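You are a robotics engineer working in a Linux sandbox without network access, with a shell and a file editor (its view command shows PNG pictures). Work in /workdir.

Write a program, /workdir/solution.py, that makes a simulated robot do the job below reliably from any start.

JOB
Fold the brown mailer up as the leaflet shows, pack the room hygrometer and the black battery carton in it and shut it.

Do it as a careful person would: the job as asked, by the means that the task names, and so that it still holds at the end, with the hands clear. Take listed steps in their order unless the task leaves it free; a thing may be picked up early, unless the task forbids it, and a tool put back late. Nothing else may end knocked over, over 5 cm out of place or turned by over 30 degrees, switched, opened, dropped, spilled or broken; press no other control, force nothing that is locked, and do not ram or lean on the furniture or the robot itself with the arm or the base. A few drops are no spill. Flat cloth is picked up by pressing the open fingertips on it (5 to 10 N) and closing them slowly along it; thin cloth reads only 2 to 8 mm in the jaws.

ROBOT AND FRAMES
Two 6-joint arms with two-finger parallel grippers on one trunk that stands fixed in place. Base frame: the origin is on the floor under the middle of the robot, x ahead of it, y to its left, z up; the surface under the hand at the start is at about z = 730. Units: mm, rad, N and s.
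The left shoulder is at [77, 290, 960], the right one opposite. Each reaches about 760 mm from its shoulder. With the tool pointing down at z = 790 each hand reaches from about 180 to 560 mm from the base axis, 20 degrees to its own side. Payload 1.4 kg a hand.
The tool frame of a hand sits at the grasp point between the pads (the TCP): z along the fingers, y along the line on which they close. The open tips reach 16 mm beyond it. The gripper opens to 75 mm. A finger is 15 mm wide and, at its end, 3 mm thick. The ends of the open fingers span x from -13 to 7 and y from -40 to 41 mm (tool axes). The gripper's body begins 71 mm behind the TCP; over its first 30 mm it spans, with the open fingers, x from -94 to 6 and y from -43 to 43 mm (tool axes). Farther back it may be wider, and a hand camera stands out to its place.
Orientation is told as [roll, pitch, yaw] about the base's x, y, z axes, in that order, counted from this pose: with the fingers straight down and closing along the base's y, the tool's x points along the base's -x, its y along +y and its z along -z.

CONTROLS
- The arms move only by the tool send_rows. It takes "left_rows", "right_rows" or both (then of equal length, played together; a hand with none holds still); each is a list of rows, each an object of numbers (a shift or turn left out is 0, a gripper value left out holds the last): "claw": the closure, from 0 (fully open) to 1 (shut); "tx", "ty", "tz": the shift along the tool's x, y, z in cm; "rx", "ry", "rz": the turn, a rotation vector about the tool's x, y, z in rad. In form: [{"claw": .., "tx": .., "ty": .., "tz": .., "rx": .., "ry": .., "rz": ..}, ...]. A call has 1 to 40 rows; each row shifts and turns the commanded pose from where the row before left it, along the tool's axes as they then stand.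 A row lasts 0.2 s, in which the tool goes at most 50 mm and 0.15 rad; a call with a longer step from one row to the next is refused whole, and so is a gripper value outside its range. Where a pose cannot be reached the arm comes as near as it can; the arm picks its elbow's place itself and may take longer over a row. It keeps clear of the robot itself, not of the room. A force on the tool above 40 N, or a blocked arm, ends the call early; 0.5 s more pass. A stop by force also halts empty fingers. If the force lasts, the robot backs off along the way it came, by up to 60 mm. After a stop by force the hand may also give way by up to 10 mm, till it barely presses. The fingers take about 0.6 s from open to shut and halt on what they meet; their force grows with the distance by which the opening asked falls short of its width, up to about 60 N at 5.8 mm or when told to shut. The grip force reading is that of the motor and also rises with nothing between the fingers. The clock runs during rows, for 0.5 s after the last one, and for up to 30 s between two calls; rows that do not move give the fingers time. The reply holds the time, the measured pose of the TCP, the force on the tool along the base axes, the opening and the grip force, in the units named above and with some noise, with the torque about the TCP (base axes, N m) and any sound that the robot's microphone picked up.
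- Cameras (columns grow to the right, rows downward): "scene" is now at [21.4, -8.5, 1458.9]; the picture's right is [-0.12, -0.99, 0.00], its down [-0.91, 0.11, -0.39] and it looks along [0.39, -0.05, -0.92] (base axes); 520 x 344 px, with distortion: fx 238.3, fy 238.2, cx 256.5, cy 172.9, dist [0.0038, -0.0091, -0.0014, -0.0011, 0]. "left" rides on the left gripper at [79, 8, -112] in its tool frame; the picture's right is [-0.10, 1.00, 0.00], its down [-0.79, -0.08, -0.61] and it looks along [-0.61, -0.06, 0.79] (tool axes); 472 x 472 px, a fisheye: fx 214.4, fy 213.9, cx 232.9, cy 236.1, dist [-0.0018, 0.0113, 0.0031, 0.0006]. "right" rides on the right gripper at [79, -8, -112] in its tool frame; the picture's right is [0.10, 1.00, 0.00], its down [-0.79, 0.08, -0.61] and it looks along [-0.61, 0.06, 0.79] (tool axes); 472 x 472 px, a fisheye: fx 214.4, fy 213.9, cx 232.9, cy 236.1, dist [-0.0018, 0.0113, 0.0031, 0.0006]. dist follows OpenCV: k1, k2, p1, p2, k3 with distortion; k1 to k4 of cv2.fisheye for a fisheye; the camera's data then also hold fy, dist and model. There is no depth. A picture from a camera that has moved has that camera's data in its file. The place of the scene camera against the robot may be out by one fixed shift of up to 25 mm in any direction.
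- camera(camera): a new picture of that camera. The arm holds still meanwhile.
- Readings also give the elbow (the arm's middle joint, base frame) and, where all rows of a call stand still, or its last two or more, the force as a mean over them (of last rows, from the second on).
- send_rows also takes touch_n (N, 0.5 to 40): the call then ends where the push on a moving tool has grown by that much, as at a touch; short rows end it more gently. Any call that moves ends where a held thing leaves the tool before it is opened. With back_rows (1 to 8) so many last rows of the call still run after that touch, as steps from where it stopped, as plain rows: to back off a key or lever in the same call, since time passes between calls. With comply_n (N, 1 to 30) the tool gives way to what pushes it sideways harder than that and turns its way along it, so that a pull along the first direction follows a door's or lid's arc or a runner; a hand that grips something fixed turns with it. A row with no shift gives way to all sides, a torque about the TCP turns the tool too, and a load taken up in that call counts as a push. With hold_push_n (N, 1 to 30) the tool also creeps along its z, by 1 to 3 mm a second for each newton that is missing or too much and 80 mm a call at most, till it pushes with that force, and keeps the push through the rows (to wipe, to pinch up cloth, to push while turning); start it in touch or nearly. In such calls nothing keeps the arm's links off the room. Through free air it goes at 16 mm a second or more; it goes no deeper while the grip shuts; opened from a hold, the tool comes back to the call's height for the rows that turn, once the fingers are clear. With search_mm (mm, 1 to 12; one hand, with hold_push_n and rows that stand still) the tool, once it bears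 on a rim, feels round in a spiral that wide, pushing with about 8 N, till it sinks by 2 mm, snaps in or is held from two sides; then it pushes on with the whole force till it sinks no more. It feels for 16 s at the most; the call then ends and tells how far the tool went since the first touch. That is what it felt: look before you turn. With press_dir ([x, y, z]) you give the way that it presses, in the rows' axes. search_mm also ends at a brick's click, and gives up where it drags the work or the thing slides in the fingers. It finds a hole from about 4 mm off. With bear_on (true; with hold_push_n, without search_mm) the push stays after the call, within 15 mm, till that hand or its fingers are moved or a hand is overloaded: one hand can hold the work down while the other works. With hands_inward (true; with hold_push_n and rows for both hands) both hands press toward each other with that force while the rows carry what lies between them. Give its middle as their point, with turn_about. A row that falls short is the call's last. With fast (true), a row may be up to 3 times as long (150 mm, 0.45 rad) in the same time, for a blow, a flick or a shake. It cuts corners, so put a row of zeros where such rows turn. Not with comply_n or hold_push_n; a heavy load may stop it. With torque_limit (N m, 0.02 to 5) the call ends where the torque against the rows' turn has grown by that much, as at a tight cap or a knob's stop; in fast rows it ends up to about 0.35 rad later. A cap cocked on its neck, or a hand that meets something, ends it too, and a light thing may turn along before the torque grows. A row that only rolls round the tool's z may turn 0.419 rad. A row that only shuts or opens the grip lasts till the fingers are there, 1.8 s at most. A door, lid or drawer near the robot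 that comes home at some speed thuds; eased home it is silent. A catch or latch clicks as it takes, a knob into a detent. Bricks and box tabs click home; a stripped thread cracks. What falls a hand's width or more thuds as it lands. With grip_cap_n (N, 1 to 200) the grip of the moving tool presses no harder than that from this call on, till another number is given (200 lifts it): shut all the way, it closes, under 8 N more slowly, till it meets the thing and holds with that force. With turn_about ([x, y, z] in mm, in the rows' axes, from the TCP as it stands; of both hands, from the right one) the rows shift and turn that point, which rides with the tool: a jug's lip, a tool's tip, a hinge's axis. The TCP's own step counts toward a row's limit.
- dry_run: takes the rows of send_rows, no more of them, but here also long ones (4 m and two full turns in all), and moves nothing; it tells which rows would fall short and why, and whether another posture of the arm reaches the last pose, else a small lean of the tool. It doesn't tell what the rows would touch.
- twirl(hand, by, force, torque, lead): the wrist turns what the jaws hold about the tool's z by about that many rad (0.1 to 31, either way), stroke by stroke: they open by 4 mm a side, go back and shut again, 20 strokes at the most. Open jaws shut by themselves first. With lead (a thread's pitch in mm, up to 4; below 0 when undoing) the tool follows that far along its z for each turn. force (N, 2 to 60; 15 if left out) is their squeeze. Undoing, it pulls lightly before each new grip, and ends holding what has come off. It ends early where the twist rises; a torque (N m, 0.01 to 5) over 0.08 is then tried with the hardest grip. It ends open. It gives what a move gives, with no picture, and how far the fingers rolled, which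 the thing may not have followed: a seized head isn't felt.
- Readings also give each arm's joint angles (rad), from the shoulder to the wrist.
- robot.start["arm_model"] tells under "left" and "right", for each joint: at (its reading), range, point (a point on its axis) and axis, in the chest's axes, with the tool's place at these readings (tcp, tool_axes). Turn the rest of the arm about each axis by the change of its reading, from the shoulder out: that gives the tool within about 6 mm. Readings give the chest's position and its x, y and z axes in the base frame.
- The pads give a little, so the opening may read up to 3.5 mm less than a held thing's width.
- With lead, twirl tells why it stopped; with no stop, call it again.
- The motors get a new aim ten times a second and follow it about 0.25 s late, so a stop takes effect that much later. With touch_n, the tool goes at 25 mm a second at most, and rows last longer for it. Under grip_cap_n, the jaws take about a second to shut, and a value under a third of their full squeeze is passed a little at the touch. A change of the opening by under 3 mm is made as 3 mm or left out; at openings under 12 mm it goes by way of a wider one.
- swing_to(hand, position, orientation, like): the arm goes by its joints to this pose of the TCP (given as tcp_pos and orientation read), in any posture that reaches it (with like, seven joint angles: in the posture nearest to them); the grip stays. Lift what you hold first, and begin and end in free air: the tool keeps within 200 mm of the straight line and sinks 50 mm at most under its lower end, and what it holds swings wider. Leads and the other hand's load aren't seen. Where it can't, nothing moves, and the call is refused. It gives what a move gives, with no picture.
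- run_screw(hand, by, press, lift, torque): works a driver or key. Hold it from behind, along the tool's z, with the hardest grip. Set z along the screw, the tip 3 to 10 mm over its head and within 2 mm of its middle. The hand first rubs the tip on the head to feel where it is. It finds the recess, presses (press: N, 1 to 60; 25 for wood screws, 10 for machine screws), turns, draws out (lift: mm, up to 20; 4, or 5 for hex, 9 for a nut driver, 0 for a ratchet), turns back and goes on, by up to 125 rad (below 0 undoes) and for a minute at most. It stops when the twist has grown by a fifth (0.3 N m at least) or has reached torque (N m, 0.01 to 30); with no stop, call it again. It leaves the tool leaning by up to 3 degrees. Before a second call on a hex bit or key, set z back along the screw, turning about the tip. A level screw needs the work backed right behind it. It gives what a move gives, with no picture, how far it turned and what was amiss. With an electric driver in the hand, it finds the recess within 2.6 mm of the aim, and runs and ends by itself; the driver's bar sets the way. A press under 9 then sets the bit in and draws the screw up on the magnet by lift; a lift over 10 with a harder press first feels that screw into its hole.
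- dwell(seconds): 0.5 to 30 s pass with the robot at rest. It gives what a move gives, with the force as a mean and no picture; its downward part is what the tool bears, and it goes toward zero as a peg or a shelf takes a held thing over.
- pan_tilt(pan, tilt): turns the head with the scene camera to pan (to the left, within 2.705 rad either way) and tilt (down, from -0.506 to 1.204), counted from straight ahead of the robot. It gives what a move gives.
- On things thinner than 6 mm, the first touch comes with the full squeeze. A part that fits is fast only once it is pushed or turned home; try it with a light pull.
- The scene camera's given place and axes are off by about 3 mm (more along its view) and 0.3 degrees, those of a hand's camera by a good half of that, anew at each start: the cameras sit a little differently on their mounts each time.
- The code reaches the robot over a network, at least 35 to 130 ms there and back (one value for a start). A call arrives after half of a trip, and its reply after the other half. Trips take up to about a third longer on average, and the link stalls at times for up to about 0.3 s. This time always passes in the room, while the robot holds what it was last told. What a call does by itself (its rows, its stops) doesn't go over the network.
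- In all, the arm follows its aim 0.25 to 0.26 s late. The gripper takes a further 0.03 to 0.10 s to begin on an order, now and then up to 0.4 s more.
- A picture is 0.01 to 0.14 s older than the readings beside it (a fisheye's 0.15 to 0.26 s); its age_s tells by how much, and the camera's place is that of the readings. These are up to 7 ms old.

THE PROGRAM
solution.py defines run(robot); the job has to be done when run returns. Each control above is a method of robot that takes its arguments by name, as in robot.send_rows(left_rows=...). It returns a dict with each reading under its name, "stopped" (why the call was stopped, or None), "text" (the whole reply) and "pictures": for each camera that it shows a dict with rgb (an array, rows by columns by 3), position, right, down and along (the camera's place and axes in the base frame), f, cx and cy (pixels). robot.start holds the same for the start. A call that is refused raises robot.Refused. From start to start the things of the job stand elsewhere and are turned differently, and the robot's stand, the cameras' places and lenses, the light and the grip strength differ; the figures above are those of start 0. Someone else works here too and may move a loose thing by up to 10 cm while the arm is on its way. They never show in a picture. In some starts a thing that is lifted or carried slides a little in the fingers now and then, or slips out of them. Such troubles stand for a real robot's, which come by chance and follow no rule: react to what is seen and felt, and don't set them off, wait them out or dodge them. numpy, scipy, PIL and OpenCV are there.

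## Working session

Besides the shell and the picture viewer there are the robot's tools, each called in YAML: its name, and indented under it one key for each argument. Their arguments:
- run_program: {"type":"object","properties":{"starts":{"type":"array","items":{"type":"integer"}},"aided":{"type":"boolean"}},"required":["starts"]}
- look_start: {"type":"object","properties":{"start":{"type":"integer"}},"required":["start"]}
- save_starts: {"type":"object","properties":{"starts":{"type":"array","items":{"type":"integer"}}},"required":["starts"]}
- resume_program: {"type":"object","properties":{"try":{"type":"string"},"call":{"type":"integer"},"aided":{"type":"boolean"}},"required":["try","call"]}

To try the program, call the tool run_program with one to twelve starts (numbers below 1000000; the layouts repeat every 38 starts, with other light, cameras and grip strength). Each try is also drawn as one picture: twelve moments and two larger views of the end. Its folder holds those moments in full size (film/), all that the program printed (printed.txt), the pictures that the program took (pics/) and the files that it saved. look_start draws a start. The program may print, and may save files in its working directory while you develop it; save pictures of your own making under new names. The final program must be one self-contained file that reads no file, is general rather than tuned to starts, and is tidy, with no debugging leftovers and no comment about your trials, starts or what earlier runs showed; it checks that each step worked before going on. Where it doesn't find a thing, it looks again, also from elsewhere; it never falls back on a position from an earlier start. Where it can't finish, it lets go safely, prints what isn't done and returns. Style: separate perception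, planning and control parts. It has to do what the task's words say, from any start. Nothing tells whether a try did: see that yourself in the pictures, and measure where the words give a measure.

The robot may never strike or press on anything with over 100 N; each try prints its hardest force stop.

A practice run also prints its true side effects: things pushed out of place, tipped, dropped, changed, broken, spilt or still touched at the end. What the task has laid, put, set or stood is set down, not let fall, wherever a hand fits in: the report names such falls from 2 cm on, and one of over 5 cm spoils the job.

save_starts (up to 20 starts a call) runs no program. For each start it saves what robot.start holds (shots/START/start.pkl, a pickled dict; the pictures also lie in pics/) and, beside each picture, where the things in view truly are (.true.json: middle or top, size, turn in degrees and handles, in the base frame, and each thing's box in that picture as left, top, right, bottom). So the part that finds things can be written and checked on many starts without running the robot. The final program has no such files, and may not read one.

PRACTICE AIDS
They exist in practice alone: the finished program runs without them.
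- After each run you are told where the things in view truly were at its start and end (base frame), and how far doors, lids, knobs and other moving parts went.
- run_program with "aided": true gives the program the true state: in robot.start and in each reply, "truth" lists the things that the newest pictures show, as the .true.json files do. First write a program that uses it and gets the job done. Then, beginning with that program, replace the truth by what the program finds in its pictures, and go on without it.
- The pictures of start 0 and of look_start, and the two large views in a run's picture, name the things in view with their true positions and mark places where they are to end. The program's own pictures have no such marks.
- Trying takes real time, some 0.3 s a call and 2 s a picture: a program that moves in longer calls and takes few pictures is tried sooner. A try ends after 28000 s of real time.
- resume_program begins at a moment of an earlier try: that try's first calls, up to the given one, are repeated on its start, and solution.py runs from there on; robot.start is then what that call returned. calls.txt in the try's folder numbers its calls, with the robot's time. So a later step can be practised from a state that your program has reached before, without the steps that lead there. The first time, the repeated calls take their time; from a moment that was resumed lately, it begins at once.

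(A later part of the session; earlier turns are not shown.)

```bash
cd /workdir; ls -la . src dev old; wc -l src/*.py; cat src/a_geometry.py
```

```text
.:
total 48
drwxr-xr-x 10 agent agent 4096 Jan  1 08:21 .
drwxr-xr-x 22 root  root  4096 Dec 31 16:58 ..
-rw-r--r--  1 agent agent   35 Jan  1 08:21 .gitignore
drwxr-xr-x  3 agent agent 4096 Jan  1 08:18 dev
drwxr-xr-x  2 agent agent 4096 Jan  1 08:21 old
drwxr-xr-x  2 agent agent 4096 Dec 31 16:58 pics
drwxr-xr-x 75 agent agent 4096 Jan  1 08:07 runs
drwxr-xr-x 40 agent agent 4096 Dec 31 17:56 shots
-rw-r--r--  1 agent agent  220 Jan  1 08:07 solution.py
drwxr-xr-x  3 agent agent 4096 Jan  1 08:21 src
drwxr-xr-x  3 agent agent 4096 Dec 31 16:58 start0
drwxr-xr-x  2 agent agent 4096 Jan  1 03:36 view

dev:
total 624
drwxr-xr-x  3 agent agent   4096 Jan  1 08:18 .
drwxr-xr-x 10 agent agent   4096 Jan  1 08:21 ..
drwxr-xr-x  2 agent agent   4096 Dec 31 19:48 __pycache__
-rw-r--r--  1 agent agent   1877 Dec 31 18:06 cam.py
-rw-r--r--  1 agent agent   1008 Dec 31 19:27 coll.npy
-rw-r--r--  1 agent agent    586 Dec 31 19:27 coll.py
-rw-r--r--  1 agent agent    467 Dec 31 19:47 err28.pkl
-rw-r--r--  1 agent agent   4213 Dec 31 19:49 err29.pkl
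-rw-r--r--  1 agent agent   1326 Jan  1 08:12 feas.py
-rw-r--r--  1 agent agent   2316 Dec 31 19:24 fitc.py
-rw-r--r--  1 agent agent    475 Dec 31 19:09 fitk.py
-rw-r--r--  1 agent agent   2003 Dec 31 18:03 h0.py
-rw-r--r--  1 agent agent   5038 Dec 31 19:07 h1.py
-rw-r--r--  1 agent agent   7315 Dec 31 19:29 h2.py
-rw-r--r--  1 agent agent   9045 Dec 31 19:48 h3.py
-rw-r--r--  1 agent agent   2547 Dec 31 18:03 kin.py
-rw-r--r--  1 agent agent   1267 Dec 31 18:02 kin0.py
-rwxr-xr-x  1 agent agent     44 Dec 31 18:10 last.sh
-rw-r--r--  1 agent agent    819 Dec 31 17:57 mont.py
-rw-r--r--  1 agent agent    165 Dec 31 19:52 off.sh
-rw-r--r--  1 agent agent 414447 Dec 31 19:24 probe.pkl
-rw-r--r--  1 agent agent    429 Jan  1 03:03 reach.py
-rw-r--r--  1 agent agent   1413 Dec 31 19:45 st3.py
-rw-r--r--  1 agent agent   3589 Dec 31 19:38 steps.py
-rw-r--r--  1 agent agent   1272 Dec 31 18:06 t1.py
-rw-r--r--  1 agent agent    710 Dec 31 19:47 t10.py
-rw-r--r--  1 agent agent    932 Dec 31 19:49 t11.py
-rw-r--r--  1 agent agent    682 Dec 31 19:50 t12.py
-rw-r--r--  1 agent agent   1114 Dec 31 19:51 t13.py
-rw-r--r--  1 agent agent    951 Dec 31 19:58 t14.py
-rw-r--r--  1 agent agent    439 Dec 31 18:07 t1g.py
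-rw-r--r--  1 agent agent   2941 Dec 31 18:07 t2.py
-rw-r--r--  1 agent agent    608 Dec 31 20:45 t20.py
-rw-r--r--  1 agent agent    724 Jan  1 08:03 t21.py
-rw-r--r--  1 agent agent   1498 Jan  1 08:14 t22.py
-rw-r--r--  1 agent agent    919 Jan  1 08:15 t23.py
-rw-r--r--  1 agent agent    189 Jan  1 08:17 t24.py
-rw-r--r--  1 agent agent    786 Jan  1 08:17 t25.py
-rw-r--r--  1 agent agent    709 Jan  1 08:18 t26.py
-rw-r--r--  1 agent agent    462 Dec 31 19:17 t3.py
-rw-r--r--  1 agent agent    585 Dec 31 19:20 t4.py
-rw-r--r--  1 agent agent    625 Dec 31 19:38 t5.py
-rw-r--r--  1 agent agent   2751 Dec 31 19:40 t6.py
-rw-r--r--  1 agent agent   1358 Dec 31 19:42 t7.py
-rw-r--r--  1 agent agent    842 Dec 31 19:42 t8.py
-rw-r--r--  1 agent agent    574 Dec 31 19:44 t9.py
-rw-r--r--  1 agent agent    879 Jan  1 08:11 top.py
-rw-r--r--  1 agent agent  10085 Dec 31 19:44 vis.py

old:
total 44
drwxr-xr-x  2 agent agent  4096 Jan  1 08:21 .
drwxr-xr-x 10 agent agent  4096 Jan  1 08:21 ..
-rw-r--r--  1 agent agent  9299 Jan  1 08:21 d_control.py
-rw-r--r--  1 agent agent  8010 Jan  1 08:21 dev.py
-rw-r--r--  1 agent agent 15436 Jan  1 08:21 x.py

src:
total 96
drwxr-xr-x  3 agent agent  4096 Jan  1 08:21 .
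drwxr-xr-x 10 agent agent  4096 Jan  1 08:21 ..
drwxr-xr-x  2 agent agent  4096 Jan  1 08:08 __pycache__
-rw-r--r--  1 agent agent  6680 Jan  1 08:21 a_geometry.py
-rw-r--r--  1 agent agent 19276 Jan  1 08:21 b_fit.py
-rw-r--r--  1 agent agent  7120 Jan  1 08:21 c_find.py
-rw-r--r--  1 agent agent 11920 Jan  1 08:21 d_plan.py
-rw-r--r--  1 agent agent  8010 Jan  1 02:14 dev.py
-rw-r--r--  1 agent agent  8785 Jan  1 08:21 e_control.py
-rw-r--r--  1 agent agent 15436 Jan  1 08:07 x.py
  164 src/a_geometry.py
  386 src/b_fit.py
  132 src/c_find.py
  261 src/d_plan.py
  120 src/dev.py
  182 src/e_control.py
  246 src/x.py
 1491 total
"""Folds the brown mailer, packs the hygrometer and the battery carton in it and shuts it.

Lengths are in mm and fold angles in degrees. The box frame lies on the table under the middle of
the mailer's bottom: u to the right, v toward the lid, z up.
"""
import re

import cv2
import numpy as np
from scipy.ndimage import gaussian_filter1d, maximum_filter1d
from scipy.spatial.transform import Rotation

# ============================================================================================
# Geometry: rotations, the arms, the mailer
# ============================================================================================

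rad, deg, norm = np.radians, np.degrees, np.linalg.norm


def vec(*values):
    return np.array(values, float)


def turn(rotvec):
    return cv2.Rodrigues(np.array(rotvec, float))[0]


def rotvec_of(matrix):
    return Rotation.from_matrix(matrix).as_rotvec()


def about(axis, angle):
    """The rotation by an angle in degrees."""
    return turn(np.array(axis, float) * rad(angle))


def wrapped(angle, period=360):
    return (angle + period / 2) % period - period / 2


X, Y, UP = np.eye(3)
TABLE_Z = 730.0
SIDE = {"left": 1.0, "right": -1.0}
OTHER = {"left": "right", "right": "left"}
TOOL_DOWN = np.diag([-1.0, 1.0, -1.0])
TOOL_IN_WRIST = np.array([[0, 0, 1.0], [0, 1, 0], [-1, 0, 0]])
JOINT_LOW = vec(-2.583, -1.536, 0.42, -1.536, 0.035, -2.059)
JOINT_HIGH = vec(3.019, 2.059, 3.054, 1.536, 3.107, 2.059)
UPPER_ARM, FOREARM, FOREARM_KINK = 264.0, np.hypot(244.9, 60), np.arctan2(60, 244.9)


def shoulder(hand):
    return vec(60, 300 * SIDE[hand], 960)


def chain(hand, q):
    """TCP, tool axes, and a point and the axis of each joint."""
    s = SIDE[hand]
    r1 = turn(-s * q[0] * UP)
    r2 = r1 @ turn(q[1] * Y)
    r3 = r2 @ turn((q[2] - np.pi / 2) * Y)
    r4 = r3 @ turn(q[3] * Y)
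    r5 = r4 @ turn(s * (q[4] - np.pi / 2) * UP)
    r6 = r5 @ turn(-s * q[5] * X)
    links = [shoulder(hand), 20 * r1[:, 0], UPPER_ARM * r2[:, 2], r3 @ [244.9, 0, 60], 74 * r4[:, 0], np.zeros(3)]
    points = np.cumsum(links, axis=0)
    axes = np.array([-s * UP, r1[:, 1], r1[:, 1], r1[:, 1], s * r4[:, 2], -s * r5[:, 0]])
    return points[-1] + r6 @ [166.3, 0, -44], r6 @ TOOL_IN_WRIST, points, axes


def solve_joints(hand, p, axes):
    """The joint angles for a TCP pose, None if it is too far or too near."""
    s = SIDE[hand]
    wrist = p - 44 * axes[:, 0] - 166.3 * axes[:, 2] - shoulder(hand)
    bearing = np.arctan2(wrist[1], wrist[0])
    r1 = turn(bearing * UP)
    along, wrist = r1.T @ axes[:, 2], r1.T @ wrist
    pitch = (np.arctan2(-along[2], along[0]) + np.pi / 2) % (2 * np.pi) - np.pi / 2
    yaw = np.arcsin(np.clip(along[1], -1, 1))
    out, rise = wrist[0] - 20 - 74 * np.cos(pitch), wrist[2] + 74 * np.sin(pitch)
    span = np.hypot(out, rise)
    at_shoulder = (UPPER_ARM**2 + span**2 - FOREARM**2) / (2 * UPPER_ARM * span)
    at_elbow = (UPPER_ARM**2 + FOREARM**2 - span**2) / (2 * UPPER_ARM * FOREARM)
    if max(abs(at_shoulder), abs(at_elbow)) > 1:
        return None
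    q2 = np.pi / 2 - np.arctan2(rise, out) - np.arccos(at_shoulder)
    q3 = np.pi - np.arccos(at_elbow) + FOREARM_KINK
    roll = (r1 @ turn(pitch * Y) @ turn(yaw * UP)).T @ axes @ TOOL_IN_WRIST.T
    return vec(-s * bearing, q2, q3, pitch - q2 - q3 + np.pi / 2, np.pi / 2 + s * yaw,
               -s * np.arctan2(roll[2, 1], roll[1, 1]))


def joint_margin(q):
    return -1.0 if q is None else min((q - JOINT_LOW).min(), (JOINT_HIGH - q).min())


def read_pose(reply, hand):
    axes = Rotation.from_euler("xyz", reply[hand + "_orientation"]).as_matrix() @ TOOL_DOWN
    return vec(*reply[hand + "_tcp_pos"]), axes


def tool(yaw=0.0, lean_u=0.0, lean_v=0.0):
    """Tool axes in the box frame. At yaw 0 the camera is in front and the jaws close along u;
    the leans are the degrees by which the fingers point toward +u and +v."""
    return turn(rad(vec(lean_v, -lean_u, 0))) @ about(UP, yaw) @ np.array([[0, -1, 0], [-1, 0, 0], [0, 0, -1.0]])


CARD = 2.8
HALF_LENGTH, HALF_WIDTH, WALL, LID = 108.3, 66.5, 63.0, 129.6
EAR_U, WING_U = 104.9, 97.1


def die_line():
    """name -> (parent, outline on the flat blank). An outline runs anticlockwise and its panel
    hangs on the line from its last point to its first. F, B: front and back wall; L: lid; T: tuck
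    flap; after l or r: fe, be: ears; o, t, i: outer wall, wall top, inner wall; w: lid wing."""
    panels = {
        "base": (None, [(-108.3, -66.5), (108.3, -66.5), (108.3, 66.5), (-108.3, 66.5)]),
        "F": ("base", [(-104.9, -66.5), (-104.9, -129.6), (-11, -129.6), (0, -119), (11, -129.6),
                       (104.9, -129.6), (104.9, -66.5)]),
        "B": ("base", [(104.9, 66.5), (104.9, 129.4), (-104.9, 129.4), (-104.9, 66.5)]),
        "L": ("B", [(97.1, 129.4), (97.1, 259), (-97.1, 259), (-97.1, 129.4)]),
        "T": ("L", [(93, 259), (93, 294), (87, 309), (72, 315), (-72, 315), (-87, 309), (-93, 294), (-93, 259)]),
    }
    ear = [(104.9, 70), (165, 70), (168, 72), (168, 111), (143, 125), (104.9, 127.5)]
    right = {
        "be": ("B", ear),
        "fe": ("F", [(u, -v) for u, v in ear[::-1]]),
        "o": ("base", [(108.3, -67.8), (171.3, -67.8), (171.3, 67.8), (108.3, 67.8)]),
        "t": ("o", [(171.3, -64), (178.1, -64), (178.1, 64), (171.3, 64)]),
        "i": ("t", [(178.1, -64), (240, -62), (240, 62), (178.1, 64)]),
        "w": ("L", [(97.1, 131.5), (112, 136), (126, 146), (138, 160), (147, 177), (152, 195), (152, 233),
                    (97.1, 252)]),
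    }
    for side, sign in (("r", 1), ("l", -1)):
        for name, (parent, outline) in right.items():
            mirrored = [(sign * u, v) for u, v in outline][::sign]
            panels[side + name] = (parent if parent in panels else side + parent, mirrored)
    return panels


PANELS = die_line()
NAMES = list(PANELS)
INDEX = {name: i for i, name in enumerate(NAMES)}
FOLDS = NAMES[1:]


def panel_frames(folds):
    """Rotation and shift of each panel from the flat blank's middle plane into the box frame."""
    turns, shifts = [np.eye(3)], [UP * CARD / 2]
    for name in FOLDS:
        parent, outline = PANELS[name]
        a, b, k = vec(*outline[-1], 0), vec(*outline[0], 0), INDEX[parent]
        fold = about((b - a) / norm(b - a), folds.get(name, 0.0))
        turns.append(turns[k] @ fold)
        shifts.append(shifts[k] + turns[k] @ (a - fold @ a))
    return np.array(turns), np.array(shifts)


def on_panel(name, folds, u, v, off=0.0):
    """Where a point of the flat blank lies once folded; off is toward the inside of the box."""
    turns, shifts = panel_frames(folds)
    return turns[INDEX[name]] @ vec(u, v, off) + shifts[INDEX[name]]
```

```bash
cd /workdir; cat src/b_fit.py
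```

```text
from a_geometry import *

# ============================================================================================
# Perception: cameras, fitting the folded blank to a picture, the belief
# ============================================================================================


class Camera:
    def __init__(self, picture):
        self.position = vec(*picture["position"])
        u, _, vt = np.linalg.svd(np.c_[picture["right"], picture["down"], picture["along"]])
        self.axes = u @ vt
        self.focal, self.centre = vec(picture["f"], picture["fy"]), vec(picture["cx"], picture["cy"])
        self.dist, self.fisheye = vec(*picture["dist"]), picture["model"] == "fisheye"

    def project(self, points):
        local, k = (points - self.position) @ self.axes, self.dist
        if self.fisheye:
            r = np.hypot(local[..., 0], local[..., 1]) + 1e-9
            t = np.arctan2(r, local[..., 2])
            gain = t * np.polyval([*k[::-1], 1], t * t) / r
            return local[..., :2] * gain[..., None] * self.focal + self.centre
        x, y = (local[..., i] / np.maximum(local[..., 2], 1e-3) for i in (0, 1))
        r2 = np.minimum(x * x + y * y, 4)
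        gain = np.polyval([k[4], k[1], k[0], 1], r2)
        return np.stack([x * gain + 2 * k[2] * x * y + k[3] * (r2 + 2 * x * x),
                         y * gain + 2 * k[3] * x * y + k[2] * (r2 + 2 * y * y)], -1) * self.focal + self.centre


def sample(image, pixels):
    maps = [pixels[..., k].reshape(len(pixels), -1).astype(np.float32) for k in (0, 1)]
    return cv2.remap(image, *maps, cv2.INTER_LINEAR).reshape(pixels.shape[:-1] + image.shape[2:])


def grid(origin, row_step, column_step, rows, columns):
    return origin + np.arange(rows)[:, None, None] * row_step + np.arange(columns)[:, None] * column_step


def mount_offset(picture, tcp, axes):
    """How far a hand camera sits off its stated place (tool axes), told by the open fingertips."""
    camera, grey, cell = Camera(picture), picture["rgb"].astype(np.float32).mean(2), 0.25
    ends, faces = [], []
    for side in (-1, 1):
        patch = sample(grey, camera.project(grid(tcp + axes @ vec(18, 27 * side, 16), -cell * axes[:, 0],
                                                 cell * side * axes[:, 1], 90, 90)))
        dark, light = np.percentile(patch, 4), np.median(patch[:, :12])
        finger = patch < (dark + light) / 2
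        if light < 2 * dark or finger[:8].any() or finger[:, :8].any() or not finger[-1].any():
            return None
        top = finger.any(1).argmax()
        ends.append(18 - cell * top)
        faces.append(side * (27 + cell * finger[top + 8:top + 24].argmax(1).mean()))
    eye = axes.T @ (camera.position - tcp)
    seen = vec(np.mean(ends), np.mean(faces), 16)
    offset = vec(TIP_SEEN_X, 0, 16) - eye - (seen - eye) * TIP_SEEN_GAP / (faces[1] - faces[0])
    return offset if norm(offset) < 9 else None


TIP_SEEN_X, TIP_SEEN_GAP = 6.0, 76.0


class View:
    """A picture made ready for edge search. The camera's pose is corrected about the pivot."""

    def __init__(self, picture, pivot=None, offset=0.0):
        self.camera, self.rgb = Camera(picture), picture["rgb"]
        self.position, self.axes = self.camera.position + offset, self.camera.axes
        self.pivot = self.position if pivot is None else pivot
        rgb = self.rgb.astype(np.float32)
        grey, soft = rgb[..., :2].mean(2), cv2.GaussianBlur(rgb, (0, 0), 1)
        self.shade = np.log(grey + 2)
        warmth, level = np.log((soft[..., 0] + 4) / (soft[..., 2] + 4)), np.percentile(grey[grey > 15], 75)
        brown = np.percentile(warmth[grey > 0.7 * level], 75)
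        usable = (soft[..., 0] > 0.27 * level) & (warmth > brown - np.where(soft[..., 0] > 0.5 * level, 0.22, 0.1))
        self.usable = cv2.erode(usable.astype(np.uint8), np.ones((3, 3), np.uint8)).astype(np.float32)

    def placed(self, x):
        """The camera in the box frame. x: the box's x, y and yaw, the camera's shift and turn."""
        box, error = turn(x[2] * UP), turn(x[6:9])
        self.camera.axes = box.T @ error @ self.axes
        self.camera.position = box.T @ (self.pivot + error @ (self.position - self.pivot) + x[3:6]
                                        - vec(x[0], x[1], TABLE_Z))
        return self.camera


CUT, CREASE, DOUBLE_CREASE = range(3)


def strokes_of_blank(length=22):
    """Short pieces of the outline and the creases: panel, kind, middle, half chord, outward normal."""
    strokes = []

    def add(panel, kind, a, b, trim):
        a, b = vec(*a, 0), vec(*b, 0)
        way, size = (b - a) / norm(b - a), norm(b - a) - 2 * trim
        count = max(1, round(size / length)) if size > 11 else 0
        for k in range(count):
            strokes.append((INDEX[panel], kind, a + way * (trim + size * (k + 0.5) / count),
                            way * size / count / 2, np.cross(way, UP)))

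    hinges = [(vec(*PANELS[name][1][-1], 0), vec(*PANELS[name][1][0], 0)) for name in FOLDS]
    for name in FOLDS:
        outline = PANELS[name][1]
        if name[1:] == "t":
            add(name, DOUBLE_CREASE, *(vec(*outline[k]) * vec(1.02, 1) for k in (-1, 0)), 4)
        elif name[1:] != "i":
            add(name, CREASE, outline[-1], outline[0], 4)
        for a, b in zip(outline, outline[1:]):
            middle = (vec(*a, 0) + vec(*b, 0)) / 2
            if not any(norm(middle - p) + norm(middle - q) < norm(p - q) + 1e-6 for p, q in hinges):
                add(name, CUT, a, b, 1.5)
    return [np.array(column) for column in zip(*strokes)]


STROKE_PANEL, STROKE_KIND, STROKE_MIDDLE, STROKE_HALF, STROKE_OUT = strokes_of_blank()
MASK_ORIGIN = vec(260, 170)
PANEL_MASKS = np.array([cv2.fillPoly(np.zeros((520, 520), np.uint8),
                                     [np.int32(np.round((outline + MASK_ORIGIN) * 16))], 1, shift=4)
                        for _, outline in PANELS.values()], bool)
PIXEL_STEP, UNSEEN = 0.5, 0.25


def panel_hits(turns, shifts, eye, points):
    """For each panel and point: how far past the point the ray from the eye meets it, or nan."""
    eyes, distance = np.einsum("kji,kj->ki", turns, eye - shifts), norm(points - eye, axis=1)
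    rays = np.einsum("kji,nj->kni", turns, (points - eye) / distance[:, None])
    run = -eyes[:, 2:] / np.where(np.abs(rays[..., 2]) < 1e-6, 1e-6, rays[..., 2])
    cell = np.clip(np.round(eyes[:, None, :2] + run[..., None] * rays[..., :2] + MASK_ORIGIN), 0, 519).astype(int)
    met = PANEL_MASKS[np.arange(len(turns))[:, None], cell[..., 1], cell[..., 0]] & (run > 0)
    return np.where(met, run - distance, np.nan)


def dot(a, b):
    return (a * b).sum(-1)


def unit(a):
    return a / (norm(a, axis=-1, keepdims=True) + 1e-9)


class Evidence:
    """The strokes that a camera should see and, for each offset across a stroke in the picture,
    how much the picture looks like that stroke there (0 to 1, UNSEEN where it is covered)."""

    def __init__(self, view, x, folds, reach):
        camera = view.placed(x)
        turns, shifts = panel_frames(folds)

        def folded(flat):
            return np.einsum("nij,nj->ni", turns[STROKE_PANEL], flat)

        half, normal = folded(STROKE_HALF), turns[STROKE_PANEL, :, 2]
        ray = unit(folded(STROKE_MIDDLE) + shifts[STROKE_PANEL] - camera.position)
        across = unit(np.cross(ray, half))
        across *= np.sign(dot(across, folded(STROKE_OUT)) + 1e-9)[:, None]
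        facing, cut = -dot(ray, normal), STROKE_KIND == CUT
        bent = np.array([folds.get(name, 0.0) for name in NAMES])[STROKE_PANEL] > 25
        flat = STROKE_MIDDLE + np.sign(np.where(cut, dot(across, normal), facing))[:, None] * UP * CARD / 2
        middle = folded(flat) + shifts[STROKE_PANEL]

        probes = np.r_[middle - 0.8 * half, middle + 0.8 * half, middle + 4 * across]
        hits = panel_hits(turns, shifts, camera.position, probes).reshape(len(turns), 3, -1)
        hits[STROKE_PANEL, :, np.arange(len(middle))] = np.nan
        hidden = (hits[:, :2] < -np.where(cut, 2.5, 5)).any((0, 1))
        on_table = cut & np.isnan(hits[:, 2]).all(0)

        pixels = camera.project(middle[:, None] + half[:, None] * np.linspace(-0.9, 0.9, 7)[:, None])
        chord = pixels[:, -1] - pixels[:, 0]
        normals = unit(chord[:, ::-1] * vec(-1, 1))
        scale = dot(camera.project(middle + across) - pixels[:, 3], normals)
        normals *= np.sign(scale)[:, None]
        inside = ((pixels > 2) & (pixels < vec(*view.shade.shape[::-1]) - 3)).all((1, 2))
        plain = cut | (np.abs(facing) > 0.25) & ~(bent & ((facing < 0) | (STROKE_KIND == DOUBLE_CREASE)))
        k = np.flatnonzero(~hidden & inside & plain & (norm(chord, axis=1) > 3))

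        pad = 16
        offsets = np.arange(-reach / PIXEL_STEP - pad, reach / PIXEL_STEP + pad + 0.1) * PIXEL_STEP
        likeness, clear = np.zeros((0, len(offsets))), np.zeros((0, len(offsets)), bool)
        if len(k):
            at = pixels[k, None] + normals[k, None, None] * offsets[:, None, None]
            width = np.abs(scale * facing)[k] * np.where(STROKE_KIND[k] == DOUBLE_CREASE, 8, 3.5)
            likeness = self.rate(sample(view.shade, at).mean(2), width, on_table[k], (~cut & ~bent)[k])
            clear = ~maximum_filter1d(sample(view.usable, at).min(2) < 0.5, 9, axis=1)
        keep = clear[:, pad:-pad].mean(1) > 0.3
        self.likeness = np.where(clear, likeness, UNSEEN)[keep, pad:-pad]
        k = k[keep]
        self.strokes, self.flat, self.normals = k, flat[k], normals[k]
        self.weights = np.sqrt(np.minimum(norm(chord[k], axis=1) / 14, 1))

    @staticmethod
    def rate(profiles, width, on_table, flat_crease):
        """Card on the table is a step to lighter, a flat crease a dark band, the rest any edge."""
        def neighbours(blur, apart):
            smooth, n = gaussian_filter1d(profiles, blur / PIXEL_STEP, axis=1), int(apart / PIXEL_STEP)
            return np.roll(smooth, n, 1), smooth, np.roll(smooth, -n, 1)

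        before, _, after = neighbours(0.6, 1.5)
        step = after - before
        before, here, after = neighbours(0.6, 2)
        line = np.minimum(before, after) - here
        band = np.zeros_like(profiles)
        for size, apart in enumerate((2, 3, 5, 8)):
            before, here, after = neighbours(0.35 * apart, apart)
            rows = np.digitize(width, (2.4, 3.9, 6.3)) == size
            band[rows] = ((before + after) / 2 - here - 0.3 * np.abs(before - after))[rows]
        return np.select([on_table[:, None], flat_crease[:, None]],
                         [np.tanh(np.maximum(step, -0.3 * step) / 0.16), np.tanh(np.maximum(band, 0) / 0.05)],
                         0.8 * np.tanh(np.maximum(np.abs(step), 1.5 * line) / 0.12))

    def pixels(self, view, x, folds):
        turns, shifts = panel_frames(folds)
        panel = STROKE_PANEL[self.strokes]
        return view.placed(x).project(np.einsum("nij,nj->ni", turns[panel], self.flat) + shifts[panel])

    def at(self, offsets, likeness=None):
        likeness = self.likeness if likeness is None else likeness
        last = likeness.shape[1] - 1
        columns = np.clip(np.round(offsets / PIXEL_STEP + last / 2), 0, last).astype(int)
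        return likeness[np.arange(len(likeness)), columns]


def folds_of(x):
    return dict(zip(FOLDS, x[9:]))


class Fit:
    """The most likely box pose (3), camera error (6) and fold angles for a picture and a prior."""

    def __init__(self, view, mean, covariance):
        root, rng = np.linalg.cholesky(covariance), np.random.default_rng(0)
        z = np.zeros(len(mean))
        self.x, self.covariance, self.quality, self.cost = mean, covariance, 0.0, 0.0
        self.panels, self.found, self.weights = np.zeros(0, int), np.zeros(0), np.zeros(0)
        evidence = Evidence(view, mean, folds_of(mean), 8)
        if len(evidence.strokes) < 6:
            return
        doubt = np.percentile(norm(self.slopes(view, evidence, mean, root), axis=1), 90)
        for reach in [r for r in (32, 16) if 3.5 * doubt > r * 0.6] + [8, 4]:
            x = mean + root @ z
            evidence = Evidence(view, x, folds_of(x), reach)
            if len(evidence.strokes) < 6:
                return
            slopes = self.slopes(view, evidence, x, root)
            step, information = self.refine(evidence, slopes, z, self.search(evidence, slopes, z, reach, rng))
            z = z + step
        found = evidence.at(slopes @ step)
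        seen = found != UNSEEN
        self.panels, self.found, self.weights = STROKE_PANEL[evidence.strokes[seen]], found[seen], evidence.weights[seen]
        self.x, self.covariance = mean + root @ z, root @ np.linalg.inv(information) @ root.T
        self.quality, self.cost = self.support(*NAMES), z @ z / 2

    def support(self, *names):
        """How well the picture shows these panels' edges where the fit has them."""
        rows = np.isin(self.panels, [INDEX[name] for name in names])
        return float(self.found[rows] @ self.weights[rows] / (self.weights[rows].sum() + 1))

    def score(self):
        return 3 * (self.found - UNSEEN) @ self.weights - self.cost

    @staticmethod
    def slopes(view, evidence, x, root):
        """Pixels across each stroke for a standard deviation of each of the prior's components."""
        here = evidence.pixels(view, x, folds_of(x))
        moved = [evidence.pixels(view, x + 0.02 * e, folds_of(x + 0.02 * e)) for e in root.T]
        return dot(np.array(moved) - here, evidence.normals).T / 0.02

    @staticmethod
    def search(evidence, slopes, z, reach, rng):
        """Cross-entropy search on ever less blurred evidence."""
        size, step = len(z), np.zeros(len(z))
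        spread = np.linalg.inv(np.eye(size) + slopes.T @ slopes * 48 / len(slopes) / reach**2)
        for _ in range(16):
            blur = max(0.35 * np.sqrt(np.median(dot(slopes @ spread, slopes))), 0.3) / PIXEL_STEP
            likeness = gaussian_filter1d(maximum_filter1d(evidence.likeness, 2 * int(blur) + 1, axis=1), 0.7 * blur, axis=1)
            likeness[:, [0, -1]] = UNSEEN / 2
            tries = step + rng.standard_normal((1200, size)) @ np.linalg.cholesky(spread + 1e-9 * np.eye(size)).T
            scores = 3 * evidence.at(tries @ slopes.T, likeness) @ evidence.weights - dot(z + tries, z + tries) / 2
            best = tries[np.argsort(-scores)[:100]]
            spread = 0.3 * spread + 0.7 * (best - step).T @ (best - step) / len(best)
            step = best.mean(0)
        return step

    @staticmethod
    def refine(evidence, slopes, z, step):
        """Weighted least squares toward the nearest peak of each stroke's evidence."""
        likeness = np.where(evidence.likeness == UNSEEN, 0, evidence.likeness)
        offsets = (np.arange(likeness.shape[1]) - likeness.shape[1] // 2) * PIXEL_STEP
        for width in (1.5, 1.2, 1, 1):
            pull = likeness**3 * np.exp(-0.5 * ((offsets - (slopes @ step)[:, None]) / width) ** 2) + 1e-9
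            weights = evidence.weights * np.minimum(4 * pull.max(1), 1)
            information = np.eye(len(z)) + slopes.T @ (slopes * weights[:, None])
            step = np.linalg.solve(information, slopes.T @ (weights * (pull @ offsets) / pull.sum(1)) - z)
        return step, information


class Belief:
    """A Kalman filter over the box's pose, its folds and the errors of the arms and the scene camera.
    An arm's error is six joint offsets, a shift in base axes and a shift in tool axes."""

    BOX, FOLD = np.arange(3), np.arange(3, 3 + len(FOLDS))
    ERROR = {"left": FOLD[-1] + 1 + np.arange(12), "right": FOLD[-1] + 13 + np.arange(12),
             "scene": FOLD[-1] + 25 + np.arange(6)}

    def __init__(self):
        arm = [*rad([1.2, 1.5, 1.5, 3.5, 2.5, 2.5]), 14, 14, 14, 1.5, 1.5, 1.5]
        self.covariance = np.diag(np.square([1, 1, 0.01, *[0.2] * len(FOLDS), *arm, *arm, 12, 12, 12, *rad([0.3] * 3)]))
        self.mean = np.zeros(len(self.covariance))
        self.residue = {hand: np.zeros(6) for hand in SIDE}
        self.mount = dict.fromkeys(SIDE)
        for hand, side in SIDE.items():
            tip_error = np.zeros((3, len(self.mean)))
            q = solve_joints(hand, vec(340, 200 * side, 880), TOOL_DOWN)
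            tip_error[:, self.ERROR[hand]] = self.error_basis(hand, q)[:3]
            shared = self.covariance @ tip_error.T
            self.covariance -= shared @ np.linalg.solve(tip_error @ shared + 40 * np.eye(3), shared.T)

    @staticmethod
    def error_basis(hand, q):
        p, axes, points, joints = chain(hand, q)
        return np.block([[np.cross(joints, p - points).T, np.eye(3), axes], [joints.T, np.zeros((3, 6))]])

    def arm_error(self, hand, q):
        return self.error_basis(hand, q) @ self.mean[self.ERROR[hand]] + self.residue[hand]

    def true_pose(self, hand, q):
        (p, axes), error = chain(hand, q)[:2], self.arm_error(hand, q)
        return p + error[:3], turn(error[3:]) @ axes

    def joints_for(self, hand, p, axes, near):
        q = near
        for _ in range(3):
            error = self.arm_error(hand, q)
            q = solve_joints(hand, p - error[:3], turn(-error[3:]) @ axes)
            if q is None:
                break
        return q

    @property
    def origin(self):
        return vec(self.mean[0], self.mean[1], TABLE_Z)

    @property
    def axes(self):
        return turn(self.mean[2] * UP)

    @property
    def place(self):
        return vec(self.mean[0], self.mean[1], wrapped(deg(self.mean[2]) + 90) - 90)

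    @property
    def folds(self):
        return dict(zip(FOLDS, self.mean[self.FOLD]))

    def forget(self, index, value, doubt):
        self.covariance[index, :] = self.covariance[:, index] = 0
        self.mean[index], self.covariance[index, index] = value, np.square(doubt)

    def expect(self, doubt, **folds):
        for name, angle in folds.items():
            self.forget(self.FOLD[FOLDS.index(name)], angle, doubt)

    def move_to(self, place, shift, spin):
        """The box has been moved to this place, give or take so many mm and degrees."""
        self.mean[self.BOX] = place[0], place[1], rad(place[2])
        self.disturb(shift, spin)

    def disturb(self, shift, spin):
        """The box may have moved by about so many mm and degrees."""
        self.covariance[self.BOX, self.BOX] += np.square([shift, shift, rad(spin)])

    def prior(self, name, q, noise):
        """The fit's parameters as a linear map of the state, and their covariance."""
        rows = np.zeros((9 + len(FOLDS), len(self.mean)))
        rows[np.arange(3), self.BOX] = rows[9 + np.arange(len(FOLDS)), self.FOLD] = 1
        rows[3:9, self.ERROR[name]] = np.eye(6) if name == "scene" else self.error_basis(name, q)
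        own = np.square([0.2, 0.2, 0.001, *[1.2 * noise] * 3, *[rad(0.5) * noise] * 3, *[0.3] * len(FOLDS)])
        return rows, rows @ self.covariance @ rows.T + np.diag(own)

    def take(self, name, q, fit, noise):
        rows, covariance = self.prior(name, q, noise)
        gain = self.covariance @ rows.T @ np.linalg.inv(covariance)
        self.mean = self.mean + gain @ (fit.x - rows @ self.mean)
        self.covariance = self.covariance + gain @ (fit.covariance - covariance) @ gain.T
        if name in SIDE:
            self.residue[name] = (fit.x - rows @ self.mean)[3:9]
```

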